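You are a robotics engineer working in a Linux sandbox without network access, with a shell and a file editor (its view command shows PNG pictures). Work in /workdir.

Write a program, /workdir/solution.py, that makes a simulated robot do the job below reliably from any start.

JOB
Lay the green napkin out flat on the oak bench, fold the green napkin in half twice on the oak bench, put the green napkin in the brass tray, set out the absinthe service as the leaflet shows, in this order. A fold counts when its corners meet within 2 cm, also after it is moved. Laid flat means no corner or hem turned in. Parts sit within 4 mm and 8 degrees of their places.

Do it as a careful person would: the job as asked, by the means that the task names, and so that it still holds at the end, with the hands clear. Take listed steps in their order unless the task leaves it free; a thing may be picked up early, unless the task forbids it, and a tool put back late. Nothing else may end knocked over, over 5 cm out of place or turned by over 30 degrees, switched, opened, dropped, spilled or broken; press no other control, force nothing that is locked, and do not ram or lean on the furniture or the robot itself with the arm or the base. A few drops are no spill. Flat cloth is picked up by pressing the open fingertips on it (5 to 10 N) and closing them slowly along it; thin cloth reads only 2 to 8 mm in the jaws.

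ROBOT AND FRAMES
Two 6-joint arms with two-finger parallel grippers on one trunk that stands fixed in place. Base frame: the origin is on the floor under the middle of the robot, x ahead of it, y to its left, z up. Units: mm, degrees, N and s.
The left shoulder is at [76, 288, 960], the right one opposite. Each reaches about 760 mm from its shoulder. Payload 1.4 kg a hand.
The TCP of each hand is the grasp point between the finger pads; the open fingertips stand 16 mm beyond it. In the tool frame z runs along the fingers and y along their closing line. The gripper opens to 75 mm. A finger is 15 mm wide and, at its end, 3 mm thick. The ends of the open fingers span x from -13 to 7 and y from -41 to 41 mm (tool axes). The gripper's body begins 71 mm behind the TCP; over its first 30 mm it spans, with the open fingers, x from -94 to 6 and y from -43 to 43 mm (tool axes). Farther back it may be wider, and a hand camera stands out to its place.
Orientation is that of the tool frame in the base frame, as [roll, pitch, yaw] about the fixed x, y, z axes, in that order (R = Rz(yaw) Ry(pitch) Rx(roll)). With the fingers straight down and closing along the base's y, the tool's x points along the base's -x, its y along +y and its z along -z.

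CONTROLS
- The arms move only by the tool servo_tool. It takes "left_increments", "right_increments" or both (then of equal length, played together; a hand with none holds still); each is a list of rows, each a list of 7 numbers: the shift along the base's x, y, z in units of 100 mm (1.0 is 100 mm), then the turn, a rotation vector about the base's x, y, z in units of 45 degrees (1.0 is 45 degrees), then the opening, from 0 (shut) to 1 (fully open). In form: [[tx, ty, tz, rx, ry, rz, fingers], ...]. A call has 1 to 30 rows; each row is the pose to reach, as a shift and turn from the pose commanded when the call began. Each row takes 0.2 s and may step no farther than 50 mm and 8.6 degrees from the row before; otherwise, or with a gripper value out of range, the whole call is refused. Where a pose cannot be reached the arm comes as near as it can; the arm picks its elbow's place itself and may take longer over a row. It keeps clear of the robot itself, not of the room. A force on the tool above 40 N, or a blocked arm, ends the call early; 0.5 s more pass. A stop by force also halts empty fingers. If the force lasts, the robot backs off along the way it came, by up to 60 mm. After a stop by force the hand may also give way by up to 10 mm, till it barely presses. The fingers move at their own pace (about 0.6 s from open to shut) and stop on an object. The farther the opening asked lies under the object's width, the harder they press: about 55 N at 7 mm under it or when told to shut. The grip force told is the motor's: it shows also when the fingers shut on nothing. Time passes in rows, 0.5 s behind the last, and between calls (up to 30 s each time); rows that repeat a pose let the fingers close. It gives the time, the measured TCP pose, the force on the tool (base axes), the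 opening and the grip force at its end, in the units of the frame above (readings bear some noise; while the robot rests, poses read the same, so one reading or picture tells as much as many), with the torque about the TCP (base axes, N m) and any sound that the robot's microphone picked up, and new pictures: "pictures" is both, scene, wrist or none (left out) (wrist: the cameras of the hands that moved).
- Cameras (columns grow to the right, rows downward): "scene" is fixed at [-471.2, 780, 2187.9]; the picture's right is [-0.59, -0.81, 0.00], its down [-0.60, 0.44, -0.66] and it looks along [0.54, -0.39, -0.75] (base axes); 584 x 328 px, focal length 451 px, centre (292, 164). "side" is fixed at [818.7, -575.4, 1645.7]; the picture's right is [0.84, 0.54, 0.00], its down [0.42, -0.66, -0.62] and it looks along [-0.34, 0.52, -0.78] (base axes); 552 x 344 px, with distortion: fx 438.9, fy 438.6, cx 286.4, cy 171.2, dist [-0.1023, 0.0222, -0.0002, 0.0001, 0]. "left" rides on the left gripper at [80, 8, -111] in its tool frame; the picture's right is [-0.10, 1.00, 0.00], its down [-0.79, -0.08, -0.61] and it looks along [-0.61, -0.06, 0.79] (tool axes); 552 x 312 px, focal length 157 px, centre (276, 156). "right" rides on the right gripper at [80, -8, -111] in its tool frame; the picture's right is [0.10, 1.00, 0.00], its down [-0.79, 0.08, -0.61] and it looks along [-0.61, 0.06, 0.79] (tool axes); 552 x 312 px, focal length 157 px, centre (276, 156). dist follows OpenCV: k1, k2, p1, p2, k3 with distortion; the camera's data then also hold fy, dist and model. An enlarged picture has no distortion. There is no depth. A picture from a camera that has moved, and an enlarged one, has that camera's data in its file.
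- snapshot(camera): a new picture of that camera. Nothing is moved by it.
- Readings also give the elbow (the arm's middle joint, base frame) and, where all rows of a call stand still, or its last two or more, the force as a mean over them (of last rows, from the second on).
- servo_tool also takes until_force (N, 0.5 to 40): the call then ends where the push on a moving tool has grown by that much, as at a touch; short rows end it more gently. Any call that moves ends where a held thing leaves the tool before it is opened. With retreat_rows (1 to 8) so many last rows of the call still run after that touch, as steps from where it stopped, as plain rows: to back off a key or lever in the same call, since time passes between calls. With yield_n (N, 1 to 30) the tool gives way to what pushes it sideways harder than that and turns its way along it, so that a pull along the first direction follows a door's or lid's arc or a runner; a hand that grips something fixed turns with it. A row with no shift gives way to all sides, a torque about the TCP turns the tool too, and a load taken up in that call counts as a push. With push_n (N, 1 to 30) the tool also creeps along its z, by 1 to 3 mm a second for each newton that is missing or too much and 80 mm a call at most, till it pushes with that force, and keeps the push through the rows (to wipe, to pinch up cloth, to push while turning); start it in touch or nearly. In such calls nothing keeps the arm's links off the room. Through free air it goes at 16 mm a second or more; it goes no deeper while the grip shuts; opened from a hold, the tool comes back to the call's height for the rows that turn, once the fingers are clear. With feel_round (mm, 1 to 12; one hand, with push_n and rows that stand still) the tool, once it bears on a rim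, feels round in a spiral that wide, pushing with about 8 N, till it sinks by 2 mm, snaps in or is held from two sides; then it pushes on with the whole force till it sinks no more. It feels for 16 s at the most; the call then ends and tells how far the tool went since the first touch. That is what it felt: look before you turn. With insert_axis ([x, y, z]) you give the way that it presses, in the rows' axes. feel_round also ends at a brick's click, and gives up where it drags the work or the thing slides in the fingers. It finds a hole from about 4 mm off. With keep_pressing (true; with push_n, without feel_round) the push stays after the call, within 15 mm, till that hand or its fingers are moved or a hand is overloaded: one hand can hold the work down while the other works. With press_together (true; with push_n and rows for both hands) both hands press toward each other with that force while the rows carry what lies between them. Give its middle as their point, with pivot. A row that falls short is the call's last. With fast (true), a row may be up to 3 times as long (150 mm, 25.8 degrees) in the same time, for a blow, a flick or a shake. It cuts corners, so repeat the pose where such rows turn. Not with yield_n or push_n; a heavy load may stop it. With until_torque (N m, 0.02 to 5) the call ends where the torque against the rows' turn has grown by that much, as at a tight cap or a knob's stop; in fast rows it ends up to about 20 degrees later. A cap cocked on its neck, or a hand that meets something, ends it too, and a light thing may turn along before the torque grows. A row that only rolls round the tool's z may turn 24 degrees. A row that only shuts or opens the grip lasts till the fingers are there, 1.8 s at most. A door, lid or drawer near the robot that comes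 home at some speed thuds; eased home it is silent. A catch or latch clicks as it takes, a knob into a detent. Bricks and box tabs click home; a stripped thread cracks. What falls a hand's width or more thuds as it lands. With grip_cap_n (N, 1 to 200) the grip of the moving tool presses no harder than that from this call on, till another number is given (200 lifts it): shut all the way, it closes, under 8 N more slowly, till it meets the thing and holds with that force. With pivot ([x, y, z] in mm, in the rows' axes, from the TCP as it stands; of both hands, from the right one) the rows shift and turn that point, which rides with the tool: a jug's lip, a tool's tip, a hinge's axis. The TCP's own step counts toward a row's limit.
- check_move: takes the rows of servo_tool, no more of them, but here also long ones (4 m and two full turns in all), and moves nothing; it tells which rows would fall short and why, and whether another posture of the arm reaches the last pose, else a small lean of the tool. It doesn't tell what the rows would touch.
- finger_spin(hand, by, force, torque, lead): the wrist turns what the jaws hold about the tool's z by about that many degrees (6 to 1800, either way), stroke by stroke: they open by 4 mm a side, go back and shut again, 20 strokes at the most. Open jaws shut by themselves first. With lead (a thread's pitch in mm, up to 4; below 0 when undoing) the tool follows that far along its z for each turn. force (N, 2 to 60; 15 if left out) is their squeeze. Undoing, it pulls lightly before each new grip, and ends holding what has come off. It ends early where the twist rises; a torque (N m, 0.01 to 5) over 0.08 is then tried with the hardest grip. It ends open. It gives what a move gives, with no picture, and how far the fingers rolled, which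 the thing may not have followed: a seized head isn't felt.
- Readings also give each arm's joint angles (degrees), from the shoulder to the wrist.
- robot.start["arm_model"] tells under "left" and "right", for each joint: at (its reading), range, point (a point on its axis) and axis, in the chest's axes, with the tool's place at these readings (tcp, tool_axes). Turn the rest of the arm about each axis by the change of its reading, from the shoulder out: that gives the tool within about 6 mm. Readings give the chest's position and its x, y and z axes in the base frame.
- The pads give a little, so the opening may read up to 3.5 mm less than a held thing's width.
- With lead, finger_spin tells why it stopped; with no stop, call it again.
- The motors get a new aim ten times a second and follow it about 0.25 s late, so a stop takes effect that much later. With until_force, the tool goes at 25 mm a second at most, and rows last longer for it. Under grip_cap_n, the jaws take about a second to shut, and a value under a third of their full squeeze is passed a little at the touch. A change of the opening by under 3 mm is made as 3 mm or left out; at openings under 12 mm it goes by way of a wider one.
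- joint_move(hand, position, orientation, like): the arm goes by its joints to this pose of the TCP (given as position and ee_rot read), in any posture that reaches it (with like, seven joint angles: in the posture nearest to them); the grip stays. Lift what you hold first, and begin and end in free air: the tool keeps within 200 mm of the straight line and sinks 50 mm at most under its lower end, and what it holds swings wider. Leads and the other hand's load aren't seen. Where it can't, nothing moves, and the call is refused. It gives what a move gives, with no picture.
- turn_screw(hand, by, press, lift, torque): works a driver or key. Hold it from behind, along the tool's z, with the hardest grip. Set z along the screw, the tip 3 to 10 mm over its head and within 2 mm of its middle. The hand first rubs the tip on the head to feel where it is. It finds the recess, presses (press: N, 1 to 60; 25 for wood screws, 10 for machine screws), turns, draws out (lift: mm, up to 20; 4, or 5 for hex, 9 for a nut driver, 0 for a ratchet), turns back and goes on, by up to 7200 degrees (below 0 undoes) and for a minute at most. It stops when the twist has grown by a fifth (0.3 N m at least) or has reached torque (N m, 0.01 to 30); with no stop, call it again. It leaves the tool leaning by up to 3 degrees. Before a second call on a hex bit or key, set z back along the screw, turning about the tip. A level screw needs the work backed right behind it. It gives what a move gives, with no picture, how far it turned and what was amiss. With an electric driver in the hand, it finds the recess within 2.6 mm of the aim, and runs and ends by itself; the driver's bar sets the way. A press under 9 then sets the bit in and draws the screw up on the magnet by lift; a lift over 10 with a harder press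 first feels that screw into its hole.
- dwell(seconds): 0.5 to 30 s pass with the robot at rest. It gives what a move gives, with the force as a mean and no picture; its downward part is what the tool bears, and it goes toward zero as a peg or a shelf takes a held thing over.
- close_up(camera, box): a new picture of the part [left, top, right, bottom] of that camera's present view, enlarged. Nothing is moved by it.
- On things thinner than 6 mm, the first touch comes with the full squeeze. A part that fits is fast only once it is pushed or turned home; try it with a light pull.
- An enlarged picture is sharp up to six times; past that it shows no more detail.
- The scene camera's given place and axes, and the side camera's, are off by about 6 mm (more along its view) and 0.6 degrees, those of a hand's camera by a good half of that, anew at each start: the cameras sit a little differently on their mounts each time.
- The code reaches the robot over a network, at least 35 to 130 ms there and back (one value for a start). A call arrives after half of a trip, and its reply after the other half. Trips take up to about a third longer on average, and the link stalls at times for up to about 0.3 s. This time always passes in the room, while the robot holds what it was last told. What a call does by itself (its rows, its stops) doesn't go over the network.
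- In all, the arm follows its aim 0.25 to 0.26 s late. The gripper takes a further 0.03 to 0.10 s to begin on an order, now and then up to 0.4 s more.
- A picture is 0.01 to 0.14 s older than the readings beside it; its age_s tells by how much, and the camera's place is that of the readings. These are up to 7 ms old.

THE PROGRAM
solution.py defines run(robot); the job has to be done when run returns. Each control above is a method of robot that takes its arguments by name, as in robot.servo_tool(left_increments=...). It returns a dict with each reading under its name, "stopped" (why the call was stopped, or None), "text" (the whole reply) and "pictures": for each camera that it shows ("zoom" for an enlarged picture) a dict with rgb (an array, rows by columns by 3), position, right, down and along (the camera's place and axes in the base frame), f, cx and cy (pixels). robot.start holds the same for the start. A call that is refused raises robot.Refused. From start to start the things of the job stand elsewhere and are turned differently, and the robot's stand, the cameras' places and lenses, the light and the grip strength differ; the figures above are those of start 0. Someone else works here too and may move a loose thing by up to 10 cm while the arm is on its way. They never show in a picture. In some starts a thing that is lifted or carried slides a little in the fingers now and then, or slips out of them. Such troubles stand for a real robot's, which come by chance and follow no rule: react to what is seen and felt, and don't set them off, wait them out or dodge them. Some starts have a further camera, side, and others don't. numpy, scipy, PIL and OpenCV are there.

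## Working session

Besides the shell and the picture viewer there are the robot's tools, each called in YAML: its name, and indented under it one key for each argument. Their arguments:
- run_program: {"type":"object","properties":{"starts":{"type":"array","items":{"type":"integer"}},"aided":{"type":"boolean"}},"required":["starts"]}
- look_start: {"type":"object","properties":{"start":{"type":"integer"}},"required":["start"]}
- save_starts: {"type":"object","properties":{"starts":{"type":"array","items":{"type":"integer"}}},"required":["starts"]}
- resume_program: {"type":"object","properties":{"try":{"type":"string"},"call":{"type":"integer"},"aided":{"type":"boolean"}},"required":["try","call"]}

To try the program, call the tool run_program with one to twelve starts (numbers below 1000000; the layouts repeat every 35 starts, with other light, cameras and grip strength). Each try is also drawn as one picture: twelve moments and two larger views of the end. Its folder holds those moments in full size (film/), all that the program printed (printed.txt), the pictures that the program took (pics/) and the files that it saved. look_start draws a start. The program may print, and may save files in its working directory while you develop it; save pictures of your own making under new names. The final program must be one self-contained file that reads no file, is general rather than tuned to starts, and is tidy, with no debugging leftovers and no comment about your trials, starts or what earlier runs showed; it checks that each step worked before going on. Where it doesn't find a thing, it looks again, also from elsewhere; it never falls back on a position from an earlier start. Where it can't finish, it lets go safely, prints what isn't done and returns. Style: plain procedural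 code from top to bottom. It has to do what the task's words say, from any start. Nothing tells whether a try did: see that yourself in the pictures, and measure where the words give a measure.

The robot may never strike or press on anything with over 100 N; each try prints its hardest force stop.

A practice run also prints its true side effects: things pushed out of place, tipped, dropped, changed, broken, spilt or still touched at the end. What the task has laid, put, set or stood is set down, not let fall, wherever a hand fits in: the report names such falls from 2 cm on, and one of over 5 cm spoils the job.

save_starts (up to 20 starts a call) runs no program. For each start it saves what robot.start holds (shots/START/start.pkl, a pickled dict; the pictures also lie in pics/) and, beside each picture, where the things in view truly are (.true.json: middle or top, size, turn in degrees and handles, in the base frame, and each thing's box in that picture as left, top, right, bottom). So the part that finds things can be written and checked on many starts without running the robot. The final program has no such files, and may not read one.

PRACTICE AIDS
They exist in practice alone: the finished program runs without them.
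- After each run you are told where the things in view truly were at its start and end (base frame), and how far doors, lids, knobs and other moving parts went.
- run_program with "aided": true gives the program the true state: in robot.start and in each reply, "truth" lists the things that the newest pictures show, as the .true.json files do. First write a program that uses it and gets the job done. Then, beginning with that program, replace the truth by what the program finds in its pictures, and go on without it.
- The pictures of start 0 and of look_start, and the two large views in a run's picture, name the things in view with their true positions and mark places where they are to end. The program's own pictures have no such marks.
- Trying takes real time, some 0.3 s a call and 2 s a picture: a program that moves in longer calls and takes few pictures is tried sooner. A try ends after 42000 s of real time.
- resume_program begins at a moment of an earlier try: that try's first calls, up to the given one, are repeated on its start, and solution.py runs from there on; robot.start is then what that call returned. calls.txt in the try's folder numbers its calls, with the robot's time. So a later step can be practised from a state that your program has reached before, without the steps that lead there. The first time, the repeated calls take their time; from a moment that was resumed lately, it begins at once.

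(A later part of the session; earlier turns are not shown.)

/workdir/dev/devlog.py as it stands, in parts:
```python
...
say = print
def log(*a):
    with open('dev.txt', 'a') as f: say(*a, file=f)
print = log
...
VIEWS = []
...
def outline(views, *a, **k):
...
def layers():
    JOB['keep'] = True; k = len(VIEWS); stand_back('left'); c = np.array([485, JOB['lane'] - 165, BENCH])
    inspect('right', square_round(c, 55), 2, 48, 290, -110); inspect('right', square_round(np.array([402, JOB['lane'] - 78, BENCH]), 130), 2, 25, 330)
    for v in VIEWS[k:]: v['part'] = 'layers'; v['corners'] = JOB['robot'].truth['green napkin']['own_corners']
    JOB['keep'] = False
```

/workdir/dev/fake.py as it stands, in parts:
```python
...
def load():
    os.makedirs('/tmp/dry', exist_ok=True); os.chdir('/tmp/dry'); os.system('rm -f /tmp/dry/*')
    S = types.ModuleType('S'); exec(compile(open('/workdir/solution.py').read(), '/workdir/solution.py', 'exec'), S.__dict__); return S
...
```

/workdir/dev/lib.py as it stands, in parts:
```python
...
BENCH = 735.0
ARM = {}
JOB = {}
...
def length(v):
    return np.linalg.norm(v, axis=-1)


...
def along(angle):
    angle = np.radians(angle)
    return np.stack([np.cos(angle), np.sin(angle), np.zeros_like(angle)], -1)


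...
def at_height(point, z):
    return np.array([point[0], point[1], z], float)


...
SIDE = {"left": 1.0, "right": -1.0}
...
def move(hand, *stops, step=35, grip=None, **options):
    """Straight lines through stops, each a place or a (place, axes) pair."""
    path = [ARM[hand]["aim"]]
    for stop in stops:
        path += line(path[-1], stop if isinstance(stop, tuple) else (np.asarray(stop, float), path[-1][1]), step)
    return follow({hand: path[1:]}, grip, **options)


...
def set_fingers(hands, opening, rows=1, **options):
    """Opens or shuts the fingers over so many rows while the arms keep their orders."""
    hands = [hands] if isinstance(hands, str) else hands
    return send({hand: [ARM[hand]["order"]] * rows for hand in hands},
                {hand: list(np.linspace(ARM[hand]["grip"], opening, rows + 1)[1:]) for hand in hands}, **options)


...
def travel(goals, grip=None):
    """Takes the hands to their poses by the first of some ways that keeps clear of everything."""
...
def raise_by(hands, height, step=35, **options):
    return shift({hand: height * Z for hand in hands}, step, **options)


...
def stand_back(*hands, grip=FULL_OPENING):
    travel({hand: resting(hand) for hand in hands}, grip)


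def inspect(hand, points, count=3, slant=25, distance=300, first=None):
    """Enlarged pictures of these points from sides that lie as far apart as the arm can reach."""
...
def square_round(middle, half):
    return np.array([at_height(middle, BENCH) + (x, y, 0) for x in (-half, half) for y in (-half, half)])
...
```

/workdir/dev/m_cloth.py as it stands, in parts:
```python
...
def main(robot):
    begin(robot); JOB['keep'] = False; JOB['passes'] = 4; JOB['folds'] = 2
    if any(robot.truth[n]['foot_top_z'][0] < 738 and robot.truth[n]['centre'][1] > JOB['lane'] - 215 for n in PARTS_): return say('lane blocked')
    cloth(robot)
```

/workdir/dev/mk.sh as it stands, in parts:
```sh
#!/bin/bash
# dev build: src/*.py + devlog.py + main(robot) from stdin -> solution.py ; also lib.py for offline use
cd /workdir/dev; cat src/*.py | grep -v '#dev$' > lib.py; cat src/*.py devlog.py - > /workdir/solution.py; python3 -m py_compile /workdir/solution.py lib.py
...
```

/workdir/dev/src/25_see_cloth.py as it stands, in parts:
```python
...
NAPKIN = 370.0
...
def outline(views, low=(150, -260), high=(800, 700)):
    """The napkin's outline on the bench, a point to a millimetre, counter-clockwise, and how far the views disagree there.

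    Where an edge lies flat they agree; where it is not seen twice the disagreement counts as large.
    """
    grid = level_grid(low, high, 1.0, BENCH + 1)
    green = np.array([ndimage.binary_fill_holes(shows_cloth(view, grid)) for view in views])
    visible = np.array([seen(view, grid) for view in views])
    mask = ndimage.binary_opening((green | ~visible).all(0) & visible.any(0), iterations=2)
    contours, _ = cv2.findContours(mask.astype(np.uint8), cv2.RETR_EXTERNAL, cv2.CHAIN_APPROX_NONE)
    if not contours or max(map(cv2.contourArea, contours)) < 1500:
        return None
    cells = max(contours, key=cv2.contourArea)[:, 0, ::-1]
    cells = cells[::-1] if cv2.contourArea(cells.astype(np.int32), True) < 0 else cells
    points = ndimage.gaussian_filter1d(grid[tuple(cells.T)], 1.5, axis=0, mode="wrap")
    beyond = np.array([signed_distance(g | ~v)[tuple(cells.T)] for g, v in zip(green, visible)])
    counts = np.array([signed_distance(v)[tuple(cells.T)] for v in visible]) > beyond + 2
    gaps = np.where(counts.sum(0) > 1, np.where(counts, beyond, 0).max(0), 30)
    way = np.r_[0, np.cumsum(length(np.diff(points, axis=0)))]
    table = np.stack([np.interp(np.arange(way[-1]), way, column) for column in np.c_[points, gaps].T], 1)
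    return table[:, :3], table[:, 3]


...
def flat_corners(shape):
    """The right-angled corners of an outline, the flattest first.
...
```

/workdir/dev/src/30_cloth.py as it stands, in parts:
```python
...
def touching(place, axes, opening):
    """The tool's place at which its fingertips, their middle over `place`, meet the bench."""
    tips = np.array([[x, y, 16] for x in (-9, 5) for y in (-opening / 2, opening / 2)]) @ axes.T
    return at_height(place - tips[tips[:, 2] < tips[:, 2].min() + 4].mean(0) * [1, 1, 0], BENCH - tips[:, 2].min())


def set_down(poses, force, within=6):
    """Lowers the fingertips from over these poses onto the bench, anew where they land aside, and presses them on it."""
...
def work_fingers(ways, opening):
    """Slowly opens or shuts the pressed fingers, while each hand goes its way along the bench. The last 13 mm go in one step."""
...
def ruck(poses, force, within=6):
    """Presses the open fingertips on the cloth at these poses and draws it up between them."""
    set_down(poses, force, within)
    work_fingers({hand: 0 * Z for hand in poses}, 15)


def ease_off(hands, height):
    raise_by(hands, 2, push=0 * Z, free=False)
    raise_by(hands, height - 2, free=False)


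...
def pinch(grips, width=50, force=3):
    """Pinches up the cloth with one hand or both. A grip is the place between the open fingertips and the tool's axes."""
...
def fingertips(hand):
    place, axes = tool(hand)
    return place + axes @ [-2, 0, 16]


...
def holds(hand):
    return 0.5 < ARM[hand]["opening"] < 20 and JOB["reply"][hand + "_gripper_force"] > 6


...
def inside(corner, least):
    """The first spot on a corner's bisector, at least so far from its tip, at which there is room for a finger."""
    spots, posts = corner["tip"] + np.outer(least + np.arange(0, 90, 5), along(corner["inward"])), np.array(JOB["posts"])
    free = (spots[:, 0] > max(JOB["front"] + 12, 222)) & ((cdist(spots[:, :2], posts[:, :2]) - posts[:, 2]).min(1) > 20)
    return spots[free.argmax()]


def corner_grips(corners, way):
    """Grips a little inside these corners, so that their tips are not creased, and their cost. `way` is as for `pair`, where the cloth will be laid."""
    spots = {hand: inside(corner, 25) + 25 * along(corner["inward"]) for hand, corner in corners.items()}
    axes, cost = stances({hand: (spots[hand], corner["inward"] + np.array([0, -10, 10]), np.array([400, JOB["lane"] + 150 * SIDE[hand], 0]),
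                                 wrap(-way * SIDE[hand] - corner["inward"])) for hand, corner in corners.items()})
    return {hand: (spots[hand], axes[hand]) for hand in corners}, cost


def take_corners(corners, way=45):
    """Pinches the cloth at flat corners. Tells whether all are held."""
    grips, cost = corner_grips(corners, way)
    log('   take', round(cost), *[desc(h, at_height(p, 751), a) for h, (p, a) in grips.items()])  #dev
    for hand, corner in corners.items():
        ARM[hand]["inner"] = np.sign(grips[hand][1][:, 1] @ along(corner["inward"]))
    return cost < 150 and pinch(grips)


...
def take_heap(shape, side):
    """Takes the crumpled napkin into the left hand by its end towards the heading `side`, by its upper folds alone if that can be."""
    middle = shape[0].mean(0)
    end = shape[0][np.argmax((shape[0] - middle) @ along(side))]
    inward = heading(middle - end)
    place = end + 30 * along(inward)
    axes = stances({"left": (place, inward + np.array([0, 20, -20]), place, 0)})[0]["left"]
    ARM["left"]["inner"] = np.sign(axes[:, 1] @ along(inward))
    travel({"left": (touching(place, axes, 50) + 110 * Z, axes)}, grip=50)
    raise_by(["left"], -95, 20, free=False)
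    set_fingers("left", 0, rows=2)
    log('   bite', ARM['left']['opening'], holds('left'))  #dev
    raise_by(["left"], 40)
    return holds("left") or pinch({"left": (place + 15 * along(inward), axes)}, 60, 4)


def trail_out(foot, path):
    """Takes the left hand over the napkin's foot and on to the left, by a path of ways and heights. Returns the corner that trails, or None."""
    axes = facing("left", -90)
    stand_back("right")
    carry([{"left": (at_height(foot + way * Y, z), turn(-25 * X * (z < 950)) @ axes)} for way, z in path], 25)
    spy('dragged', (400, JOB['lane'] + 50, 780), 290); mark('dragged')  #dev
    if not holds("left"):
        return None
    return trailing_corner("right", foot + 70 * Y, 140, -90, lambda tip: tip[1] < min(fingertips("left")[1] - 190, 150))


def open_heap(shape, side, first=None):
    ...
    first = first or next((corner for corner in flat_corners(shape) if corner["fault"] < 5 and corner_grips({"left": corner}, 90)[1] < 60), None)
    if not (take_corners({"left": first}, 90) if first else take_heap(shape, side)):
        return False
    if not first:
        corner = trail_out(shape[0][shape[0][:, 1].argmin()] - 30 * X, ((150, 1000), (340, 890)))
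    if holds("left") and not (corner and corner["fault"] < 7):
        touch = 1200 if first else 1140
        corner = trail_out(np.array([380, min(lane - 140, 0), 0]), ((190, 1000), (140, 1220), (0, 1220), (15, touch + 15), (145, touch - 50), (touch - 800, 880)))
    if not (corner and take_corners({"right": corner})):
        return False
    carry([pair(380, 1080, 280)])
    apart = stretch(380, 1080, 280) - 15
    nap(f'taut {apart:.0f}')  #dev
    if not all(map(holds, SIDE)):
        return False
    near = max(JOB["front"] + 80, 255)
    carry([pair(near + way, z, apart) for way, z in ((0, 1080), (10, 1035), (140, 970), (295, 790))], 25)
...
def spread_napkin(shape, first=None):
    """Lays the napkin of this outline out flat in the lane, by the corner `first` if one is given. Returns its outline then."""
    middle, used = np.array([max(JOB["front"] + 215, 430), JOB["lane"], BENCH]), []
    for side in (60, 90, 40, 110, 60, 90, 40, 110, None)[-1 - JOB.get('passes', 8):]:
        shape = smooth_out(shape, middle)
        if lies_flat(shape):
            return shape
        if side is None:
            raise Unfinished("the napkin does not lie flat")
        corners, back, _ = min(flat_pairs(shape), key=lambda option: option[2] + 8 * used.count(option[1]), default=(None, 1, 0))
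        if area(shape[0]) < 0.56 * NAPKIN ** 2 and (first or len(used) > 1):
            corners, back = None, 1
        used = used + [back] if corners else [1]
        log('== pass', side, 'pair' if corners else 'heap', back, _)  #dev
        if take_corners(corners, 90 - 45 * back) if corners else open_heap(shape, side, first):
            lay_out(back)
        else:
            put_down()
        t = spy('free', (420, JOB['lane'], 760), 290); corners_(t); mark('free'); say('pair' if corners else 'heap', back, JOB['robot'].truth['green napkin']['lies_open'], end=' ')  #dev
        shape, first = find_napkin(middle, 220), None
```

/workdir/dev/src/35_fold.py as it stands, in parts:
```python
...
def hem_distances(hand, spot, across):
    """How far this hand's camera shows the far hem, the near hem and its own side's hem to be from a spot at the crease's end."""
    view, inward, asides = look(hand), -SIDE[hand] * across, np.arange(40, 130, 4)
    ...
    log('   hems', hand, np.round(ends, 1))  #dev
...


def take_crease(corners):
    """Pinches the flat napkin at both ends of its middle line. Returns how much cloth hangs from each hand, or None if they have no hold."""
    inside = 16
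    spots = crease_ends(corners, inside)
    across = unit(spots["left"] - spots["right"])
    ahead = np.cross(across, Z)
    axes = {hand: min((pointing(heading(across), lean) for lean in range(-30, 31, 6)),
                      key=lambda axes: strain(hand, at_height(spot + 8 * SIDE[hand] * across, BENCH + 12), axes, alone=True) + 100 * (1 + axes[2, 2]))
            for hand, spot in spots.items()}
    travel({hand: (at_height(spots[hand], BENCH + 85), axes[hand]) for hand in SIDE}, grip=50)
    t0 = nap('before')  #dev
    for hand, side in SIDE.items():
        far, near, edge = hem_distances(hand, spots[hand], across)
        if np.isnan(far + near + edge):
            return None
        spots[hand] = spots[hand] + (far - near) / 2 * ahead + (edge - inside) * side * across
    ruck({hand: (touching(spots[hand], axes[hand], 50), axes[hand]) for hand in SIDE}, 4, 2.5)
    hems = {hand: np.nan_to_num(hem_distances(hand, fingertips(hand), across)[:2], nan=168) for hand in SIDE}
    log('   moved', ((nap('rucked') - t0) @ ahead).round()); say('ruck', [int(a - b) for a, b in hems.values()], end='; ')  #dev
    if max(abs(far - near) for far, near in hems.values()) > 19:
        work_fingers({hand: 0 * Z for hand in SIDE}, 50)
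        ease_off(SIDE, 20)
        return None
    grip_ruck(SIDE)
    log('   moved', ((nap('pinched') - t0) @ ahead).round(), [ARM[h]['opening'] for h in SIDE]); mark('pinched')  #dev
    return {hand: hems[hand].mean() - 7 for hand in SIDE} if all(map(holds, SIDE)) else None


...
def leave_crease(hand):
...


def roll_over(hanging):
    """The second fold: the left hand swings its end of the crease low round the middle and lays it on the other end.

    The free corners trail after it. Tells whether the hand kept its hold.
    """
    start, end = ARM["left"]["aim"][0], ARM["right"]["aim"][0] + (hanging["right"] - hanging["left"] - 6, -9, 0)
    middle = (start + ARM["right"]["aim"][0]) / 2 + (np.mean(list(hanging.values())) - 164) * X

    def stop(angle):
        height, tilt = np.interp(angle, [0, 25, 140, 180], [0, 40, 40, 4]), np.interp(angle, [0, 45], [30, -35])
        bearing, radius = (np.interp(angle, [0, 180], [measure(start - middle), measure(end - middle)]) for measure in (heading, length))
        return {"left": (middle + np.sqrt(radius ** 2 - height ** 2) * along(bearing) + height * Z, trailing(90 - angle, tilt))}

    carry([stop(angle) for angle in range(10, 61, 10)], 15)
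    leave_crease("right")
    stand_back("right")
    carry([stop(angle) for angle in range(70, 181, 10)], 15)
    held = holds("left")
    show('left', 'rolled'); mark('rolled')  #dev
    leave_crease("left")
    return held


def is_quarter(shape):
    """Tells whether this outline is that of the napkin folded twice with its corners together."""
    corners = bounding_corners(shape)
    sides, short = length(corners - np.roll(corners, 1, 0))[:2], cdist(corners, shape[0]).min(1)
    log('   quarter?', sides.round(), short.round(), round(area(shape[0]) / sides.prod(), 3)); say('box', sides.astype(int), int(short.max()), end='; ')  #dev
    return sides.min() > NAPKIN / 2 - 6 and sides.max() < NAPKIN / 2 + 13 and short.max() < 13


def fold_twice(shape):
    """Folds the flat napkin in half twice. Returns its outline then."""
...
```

View /workdir/view/z.png

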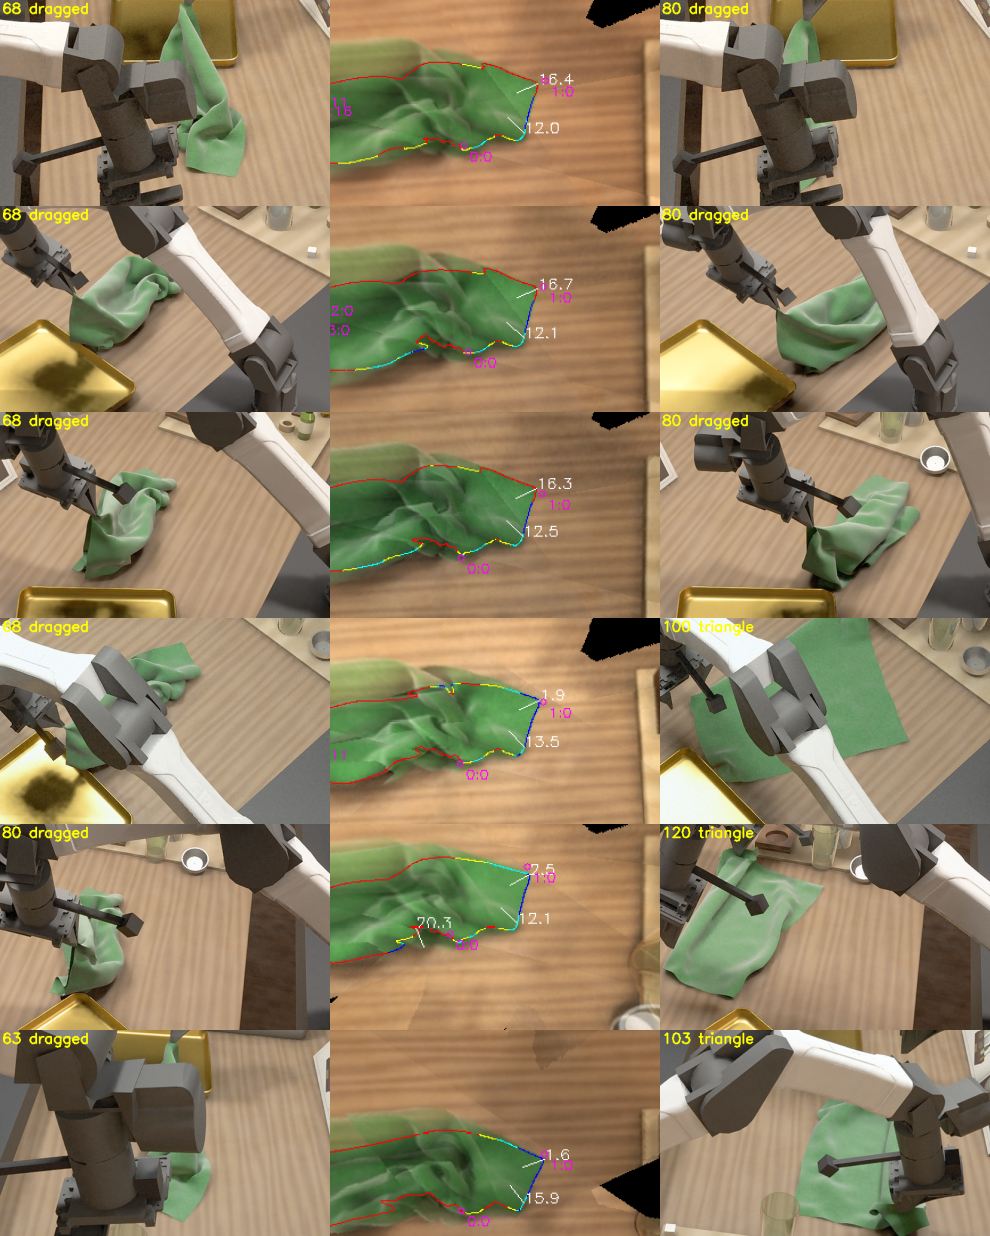

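```bash
cd /workdir/dev; cat > t26.py <<'E'
import glob,re,pickle,numpy as np
np.set_printoptions(precision=1,suppress=True,linewidth=150)
rows=[]
for d in sorted(glob.glob('../runs/08[67]_*')):
    t=open(d+'/dev.txt').read()
    if 'quarter #' not in t: continue
    g=lambda k: np.array(eval(re.search(r'^'+k+r' #\d+ (\[\[.*\]\])',t,re.M).group(1)),float)[:,:2]
    mine=np.array(eval(re.findall(r'flat\? \S+ (\[\[.*?\]\])',t[:t.index('before #')])[-1])); B=g('before')[[1,2,3,0]]
    a,b=(B-B.mean(0))@[1,1j],(mine-mine.mean(0))@[1,1j]; r=np.exp(1j*np.angle((b*a.conj()).sum()))
    f=lambda P:(lambda z:np.c_[z.real,z.imag])(((P-B.mean(0))@[1,1j])*r)+mine.mean(0)
    S,Q=f(g('strip')),f(g('quarter')); st=pickle.load(open(d+'/log.pkl','rb'))['states']
    A=[v for v in st.values() if v[0]=='strip'][0]; E=[v for v in st.values() if v[0]=='rolled'][0][1]['left']['aim'][0][:2]
    l,rr=A[1]['left']['aim'][0][:2],A[1]['right']['aim'][0][:2]; h=A[2]['hanging']
    rows.append(np.r_[S[[0,3]].mean(0)-l,S[[1,2]].mean(0)-rr,Q[[0,3]].mean(0)-E,Q[[1,2]].mean(0)-S[[1,2]].mean(0),h['left'],h['right'],E-rr]); print(d[-3:],rows[-1].round())
R=np.array(rows); R=R[R[:,2]>165]
for k,cols in ((4,[0]),(4,[8]),(4,[0,2]),(5,[1]),(5,[1,3]),(5,[1,11])):
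    M=np.c_[R[:,cols],np.ones(len(R))]; c=np.linalg.lstsq(M,R[:,k],rcond=None)[0]; print(k,cols,c.round(2).tolist(),'sd',R[:,k].std().round(1),(M@c-R[:,k]).std().round(1))
E
python t26.py
```

```text
210 [175.   8. 155. -11. 179.  -2.  -1.  -2. 162. 164.  -3.   0.]
211 [170.  18. 180. -23. 178.  -5.  -5.  -2. 158. 164.   3.   0.]
212 [167.  25. 175. -19. 168. -14.  -2.  -1. 157. 164.   3.   0.]
219 [174.  20. 175. -21. 177. -10.  -2.   0. 162. 169.   3.   0.]
224 [170.  19. 175. -23. 178.  -2.  -1.   1. 159. 167.   4.   0.]
229 [157.  14. 157. -27. 157.   0. -20. -10. 147. 149.  -2.   0.]
238 [152.  15. 163. -23. 161.  -6.  -6.  -9. 145. 154.   5.   0.]
241 [161.  13. 178. -16. 178.  -7.  -1.  -1. 163. 168.   2.   0.]
245 [165.  17. 166. -16. 172.  -9. -15. -13. 165. 164.  -7.  -9.]
246 [ 313. -242.  -63.   81.  -55.   84.   -2.    2.  157.  167.    4.   -9.]
250 [168.  15. 172. -25. 176.   1.  -2.  -1. 158. 164.  -0.  -9.]
251 [166.  22. 178. -17. 176.  -5.  -4.  -2. 164. 167.  -3.  -9.]
253 [172.  15. 175. -21. 172. -18.  -6.  -8. 160. 163.  -4.  -9.]
261 [ 316. -242.  -49.   83.  -61.   96.   -3.    3.  163.  161.   -8.   -9.]
263 [ 308. -242.  -69.   85.  -63.   93.    0.    0.  159.  163.   -2.   -9.]
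265 [ 314. -252.  -62.   71.  -66.   82.   -4.    5.  159.  162.   -3.   -9.]
275 [165.  22. 181. -11. 178. -18.  -1.  -2. 161. 164.  -3.  -9.]
4 [0] [-0.02, 178.2] sd 3.3 3.3
4 [8] [0.16, 149.63] sd 3.3 3.3
4 [0, 2] [0.01, 0.39, 104.67] sd 3.3 2.9
5 [1] [-0.49, 0.57] sd 6.0 5.8
5 [1, 3] [-0.22, -0.83, -20.52] sd 6.0 4.9
5 [1, 11] [-0.53, 0.28, 2.52] sd 6.0 5.6
```

```bash
cd /workdir/dev; sed -i 's/^    a,b=(B-B.mean/    mine=np.roll(mine,-np.argmin(mine.sum(1)),0)\n&/' t26.py; cat >> t26.py <<'E'
for name,y in (('dx',R[:,4]-R[:,6]-R[:,2]),('dy',R[:,5]-R[:,7]-R[:,3])):
    for cols in ([],[0],[2],[0,2],[8,9]) if name=='dx' else ([],[1],[3],[1,3],[1,3,11]):
        M=np.c_[R[1:,cols],np.ones(len(R)-1)]; c=np.linalg.lstsq(M,y[1:],rcond=None)[0]; print(name,cols,c.round(2).tolist(),(M@c-y[1:]).std().round(1))
E
python t26.py | grep -vE '^2(1|2|3|41|45|5|7)'
```

```text
246 [169.  23. 175. -23. 177.  -2.  -2.  -2. 157. 167.   4.  -9.]
261 [166.  27. 179.  -1. 183. -12.  -3.  -3. 163. 161.  -8.  -9.]
263 [174.  24. 176. -25. 180. -11.   0.   0. 159. 163.  -2.  -9.]
265 [170.  26. 180. -16. 181. -14.  -5.  -4. 159. 162.  -3.  -9.]
4 [0] [0.09, 161.88] sd 3.7 3.7
4 [8] [0.12, 157.74] sd 3.7 3.7
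4 [0, 2] [0.12, 0.56, 58.23] sd 3.7 3.0
5 [1] [-0.42, -0.39] sd 5.7 5.4
5 [1, 3] [-0.2, -0.35, -11.26] sd 5.7 5.0
5 [1, 11] [-0.38, 0.15, -0.27] sd 5.7 5.4
dx [] [4.05] 5.8
dx [0] [-0.08, 16.78] 5.8
dx [2] [-1.02, 183.69] 4.4
dx [0, 2] [-0.17, -1.04, 215.22] 4.3
dx [8, 9] [1.23, -0.46, -118.28] 5.0
dy [] [11.48] 9.7
dy [1] [-1.16, 35.43] 8.3
dy [3] [-1.26, -11.1] 5.6
dy [1, 3] [-0.52, -1.11, 2.29] 5.2
dy [1, 3, 11] [-0.59, -1.14, -0.44, 0.26] 4.9
```

```bash
cd /workdir/dev; python - <<'E'
def swap(s,a,b,new):
    i=s.index(a); j=s.index(b,i) if b else len(s); return s[:i]+new+s[j:]
def rep(s,a,b):
    assert a in s, a; return s.replace(a,b)
s=open('src/25_see_cloth.py').read()
s=rep(s,'''    gaps = np.where(counts.sum(0) > 1, np.where(counts, beyond, 0).max(0), 30)
''','''    ranked = np.sort(np.where(counts, beyond, 0), 0)
    gaps = np.select([counts.sum(0) > 2, counts.sum(0) > 1], [np.minimum(ranked[-1], 2 * ranked[-2] + 5), ranked[-1]], 30)
''')
s=rep(s,"Where an edge lies flat they agree; where it is not seen twice the disagreement counts as large.","Where an edge lies flat they agree, but for one from which a fold hides it; where it is not seen twice the disagreement counts as large.")
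open('src/25_see_cloth.py','w').write(s)

s=open('src/30_cloth.py').read()
s=rep(s,"def corner_grips(corners, way):","def corner_grips(corners, way, width=50):")
s=rep(s,'inside(corner, 25) + 25 * along(corner["inward"])','inside(corner, width - 25) + width / 2 * along(corner["inward"])')
s=rep(s,"def take_corners(corners, way=45):","def take_corners(corners, way=45, width=50):")
s=rep(s,"grips, cost = corner_grips(corners, way)","grips, cost = corner_grips(corners, way, width)")
s=rep(s,"cost < 150 and pinch(grips)","cost < 150 and pinch(grips, width)")
s=rep(s,'take_corners({"right": corner})','take_corners({"right": corner}, width=43)')
s=swap(s,'    travel({"left": (touching(place, axes, 50) + 110 * Z, axes)}, grip=50)','def trail_out(','''    travel({"left": (touching(place, axes, 50) + 110 * Z, axes)}, grip=50)
    for farther, height in ((0, 15), (12, 12), (4, 7)):
        move("left", *(touching(place + farther * along(inward), axes, 50) + up * Z for up in (55, height)), step=20, grip=50, free=False)
        set_fingers("left", 0, rows=2)
        log('   bite', ARM['left']['opening'], holds('left'))  #dev
        raise_by(["left"], 40)
        if holds("left"):
            return True
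    return pinch({"left": (place + 15 * along(inward), axes)}, 60, 4)


''')
s=rep(s,"option[2] + 8 * used.count(option[1])","option[2] + 3 * used.count(option[1])")
open('src/30_cloth.py','w').write(s)

s=open('src/35_fold.py').read()
s=swap(s,'    ruck({hand: (touching(spots[hand], axes[hand], 50)','    hems = {hand: np.nan_to_num','''    astray = list(SIDE)
    for last in (False, False, True):
        set_down({hand: (touching(spots[hand], axes[hand], 50), axes[hand]) for hand in astray}, 4, 2.5)
        errors = {hand: np.nan_to_num(np.subtract(*hem_distances(hand, fingertips(hand), across)[:2])) / 2 for hand in astray}
        say('set', [int(2 * e) for e in errors.values()], end=' ')  #dev
        astray = [hand for hand, error in errors.items() if abs(error) > 2.7]
        if last or not astray:
            break
        spots.update({hand: fingertips(hand) + errors[hand] * ahead for hand in astray})
        ease_off(astray, 12)
    work_fingers({hand: 0 * Z for hand in SIDE}, 15)
''')
s=swap(s,'    start, end = ARM["left"]["aim"][0], ARM["right"]','    def stop(angle):','''    start, end = ARM["left"]["aim"][0], ARM["right"]["aim"][0] - (6, 11, 0)
    middle = (start + ARM["right"]["aim"][0]) / 2 + (np.mean(list(hanging.values())) - 164) * X
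    expected = at_height(end + (NAPKIN / 2 - 4, -8, 0), BENCH + 1)

''')
s=rep(s,'''    leave_crease("right")
    stand_back("right")
''','''    leave_crease("right")
    shape = outline(inspect("right", square_round(expected, 110), 2, 22, 300))
    tips = [corner["tip"] for corner in flat_corners(shape) if length(corner["tip"] - expected) < 35] if shape else []
    say('tip', (tips[0] - expected)[:2].astype(int) if tips else None, end='; ')  #dev
    if tips:
        end = end + tips[0] - expected
    stand_back("right")
''')
s=rep(s,'''sides.min() > NAPKIN / 2 - 6 and sides.max() < NAPKIN / 2 + 13 and short.max() < 13''','''sides.min() > NAPKIN / 2 - 8 and sides.max() < NAPKIN / 2 + 18 and short.max() < 18''')
open('src/35_fold.py','w').write(s)
s=open('devlog.py').read()
s=rep(s,"inspect('right', square_round(c, 55), 2, 48, 290, -110); inspect('right', square_round(np.array([402, JOB['lane'] - 78, BENCH]), 130), 2, 25, 330)","inspect('left', square_round(c, 55), 1, 15, 260)").replace("k = len(VIEWS); stand_back('left');","k = len(VIEWS);")
open('devlog.py','w').write(s)
s=open('m_cloth.py').read()
s=rep(s,"JOB['passes'] = 4; JOB['folds'] = 2","JOB['passes'] = 2; JOB['folds'] = 1").replace("JOB['lane'] - 215","JOB['lane'] - 200")
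open('m_cloth.py','w').write(s)
t=open('t_dry.py').read()
t+='''    S.hem_distances = lambda h, s, a: (171, 163, 16); S.outline = lambda *a, **k: sq(330, 505, 0); S.find_napkin = lambda *a: None; S.fold_twice(sq(245, 615, 0))
'''
open('t_dry.py','w').write(t)
E
./mk.sh < m_cloth.py; python t_dry.py 0 25 2>&1 | cut -c1-170 | awk '!s[$0]++' | tail -12
```

```text
UNDEFINED h in top 1738
UNDEFINED lift in unpinch 1746
=== layout 0
heap 1 0.18 heap 1 0.18 s 0.18 s 0.18 s 0.18 s 0.18 pair -1.0 0.18 s 0.18 s 0.18 
set [8, 8] set [8, 8] set [8, 8] ruck [8, 8]; strip [133 129 132 137]; tip [  4 -18]; fold 231/231; === layout 25
heap 1 0.18    ! room 70 leeway 1 ['right'] swing:423<travel:456<inspect:502<survey:1172 {'right': array([440., -56., 921.])}
s 0.18    ! room 72 leeway 1 ['right'] swing:423<travel:456<inspect:502<survey:1172 {'right': array([436., -51., 921.])}
   ! room -15 leeway 15 ['left', 'right'] glide:463<shift:467<stroke:1364<smooth_out:1381 {'left': array([270., 240., 749.]), 'right': array([ 613., -128.,  729.])}
s 0.18    ! room 99 leeway 1 ['left'] swing:423<travel:456<inspect:502<survey:1172 {'left': array([457., 133., 912.])}
   ! room 72 leeway 1 ['right'] swing:423<travel:456<inspect:502<survey:1172 {'right': array([436., -51., 921.])}
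pair 1.0 0.18    ! room 99 leeway 1 ['left'] swing:423<travel:456<inspect:502<survey:1172 {'left': array([462., 138., 912.])}
   ! room 70 leeway 1 ['right'] swing:423<travel:456<inspect:502<survey:1172 {'right': array([440., -56., 921.])}

set [8, 8] set [8, 8] set [8, 8] ruck [8, 8]; strip [133 129 132 137]; tip [  4 -15]; fold 231/231; 
```

```bash
cd /workdir; ls; ls dev dev/src; wc -l dev/src/*.py solution.py; cat dev/m_cloth.py; df -h /workdir | tail -1; nproc
```

```text
__pycache__
dev
pics
runs
shots
solution.py
start0
view
dev:
__pycache__
ba.py
ba2.py
base.py
both.py
bright.py
chk.py
common.py
devlog.py
f2.py
f3.py
fake.py
film.py
free.pkl
last.py
lib.py
m_cap.py
m_cloth.py
m_col.py
m_face.py
m_feet.py
m_roll.py
m_tmp.py
m_unfold.py
maps.py
mk.sh
mos.py
moved.py
ortho.py
ortho2.py
osheet.py
ov.py
plog.py
queue.txt
sheet.py
sp.py
src
src_old8
src_old9
t1.py
t10.py
t11.py
t12.py
t13.py
t14.py
t15.py
t16.py
t17.py
t18.py
t19.py
t2.py
t20.py
t21.py
t22.py
t23.py
t24.py
t25.py
t26.py
t3.py
t4.py
t5.py
t6.py
t7.py
t8.py
t9.py
t_dry.py
tr0.pkl
tr1.pkl
tr2.pkl
ts.py

dev/src:
00_head.py
10_arm.py
15_plan.py
20_cam.py
22_scene.py
25_see_cloth.py
30_cloth.py
35_fold.py
    65 dev/src/00_head.py
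   285 dev/src/10_arm.py
   158 dev/src/15_plan.py
   264 dev/src/20_cam.py
    82 dev/src/22_scene.py
   113 dev/src/25_see_cloth.py
   440 dev/src/30_cloth.py
   269 dev/src/35_fold.py
  1847 solution.py
  3523 total
PARTS_ = ['reservoir glass', 'small carafe', 'absinthe miniature', 'dripper bowl', 'absinthe sugar cube', 'carafe stopper', 'stirrer', 'walnut serving plank']
def box_of(t):
    c = np.array(t['centre']); r = max(t['size']) / 2 + 20 if t.get('tilt', 0) > 45 else max(t['size'][:2]) / 2 + 20
    if t['size'][0] > 200: return np.array([c + i * 125 * along(t['yaw']) + j * 55 * along(t['yaw'] + 90) for i in (-1, 1) for j in (-1, 1)])
    return np.array([[c[0] + i * r, c[1] + j * r, z] for i in (-1, 1) for j in (-1, 1) for z in t['foot_top_z']])
def collect(robot):
    T = robot.truth; stand_back('left', 'right'); b = np.array(T['absinthe board']['centre']); b[2] = 760; home = heading(SHOULDER['right'] - b)
    for side, slant, dist in [(-80, 28, 380), (-20, 35, 380), (50, 35, 380), (0, 3, 400)]:
        travel({'right': viewpoint('right', b, home + side, slant, dist)[0]}, FULL_OPENING); look('right'); look('right', square_round(b, 190)); VIEWS[-1]['part'] = 'board'
        for name in PARTS_: look('right', box_of(T[name])); VIEWS[-1]['part'] = name
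    stand_back('right'); f = JOB['front']
    travel({'left': viewpoint('left', np.array([f + 613, 350, 870.]), 180, 65, 380)[0]}); look('left', np.array([[x + f, y, z] for x, z in ((513, 735), (713, 1000)) for y in (100, 560)])); VIEWS[-1]['part'] = 'leaflet'
def begin(robot):
    wake(robot); JOB['side'] = 'side' in robot.start['pictures']; JOB['fixed'] = robot.log[0][3]
    views, fit = calibrate(); learn_bench(views)
    for v, w in zip(views, VIEWS): w['play'] = v['play']
    JOB['front'] = front_edge(views); board, yaw, _ = find_board(views); t = robot.truth['walnut serving plank']
    JOB['posts'] = [(x, y, r + 8, z) for x, y, r, z in truth_posts()] + pale_posts(views)
    JOB['lane'] = max(board[1] + 135 + 238, t['centre'][1] + 115 + 240)
    JOB['heap'] = outline(views, high=(800, 500))[0].mean(0); JOB['tray'] = find_tray(views)[:2]
    log('fit', fit, JOB['front'], JOB['lane'], JOB['heap'], JOB['tray']); mark('cal')
def cloth(robot):
    stand_back('left', 'right'); JOB['home'] = see_tray(JOB['tray'][0]); goal = parking_place(*JOB['home']); log('goal', goal)
    JOB['tray'] = slide_tray(JOB['home'], goal); mark('parked')
    shape = fold_napkin(JOB['heap'])
    put_in_tray(shape); slide_tray(see_tray(JOB['tray'][0]), JOB['home'][0]); stand_back('left'); say('home', spread(spy('home', JOB['home'][0], 180)))
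def main(robot):
    begin(robot); JOB['keep'] = False; JOB['passes'] = 2; JOB['folds'] = 1
    if any(robot.truth[n]['foot_top_z'][0] < 738 and robot.truth[n]['centre'][1] > JOB['lane'] - 200 for n in PARTS_): return say('lane blocked')
    cloth(robot)
/dev/vda        252G  3.6G   78G   5% /
2
```

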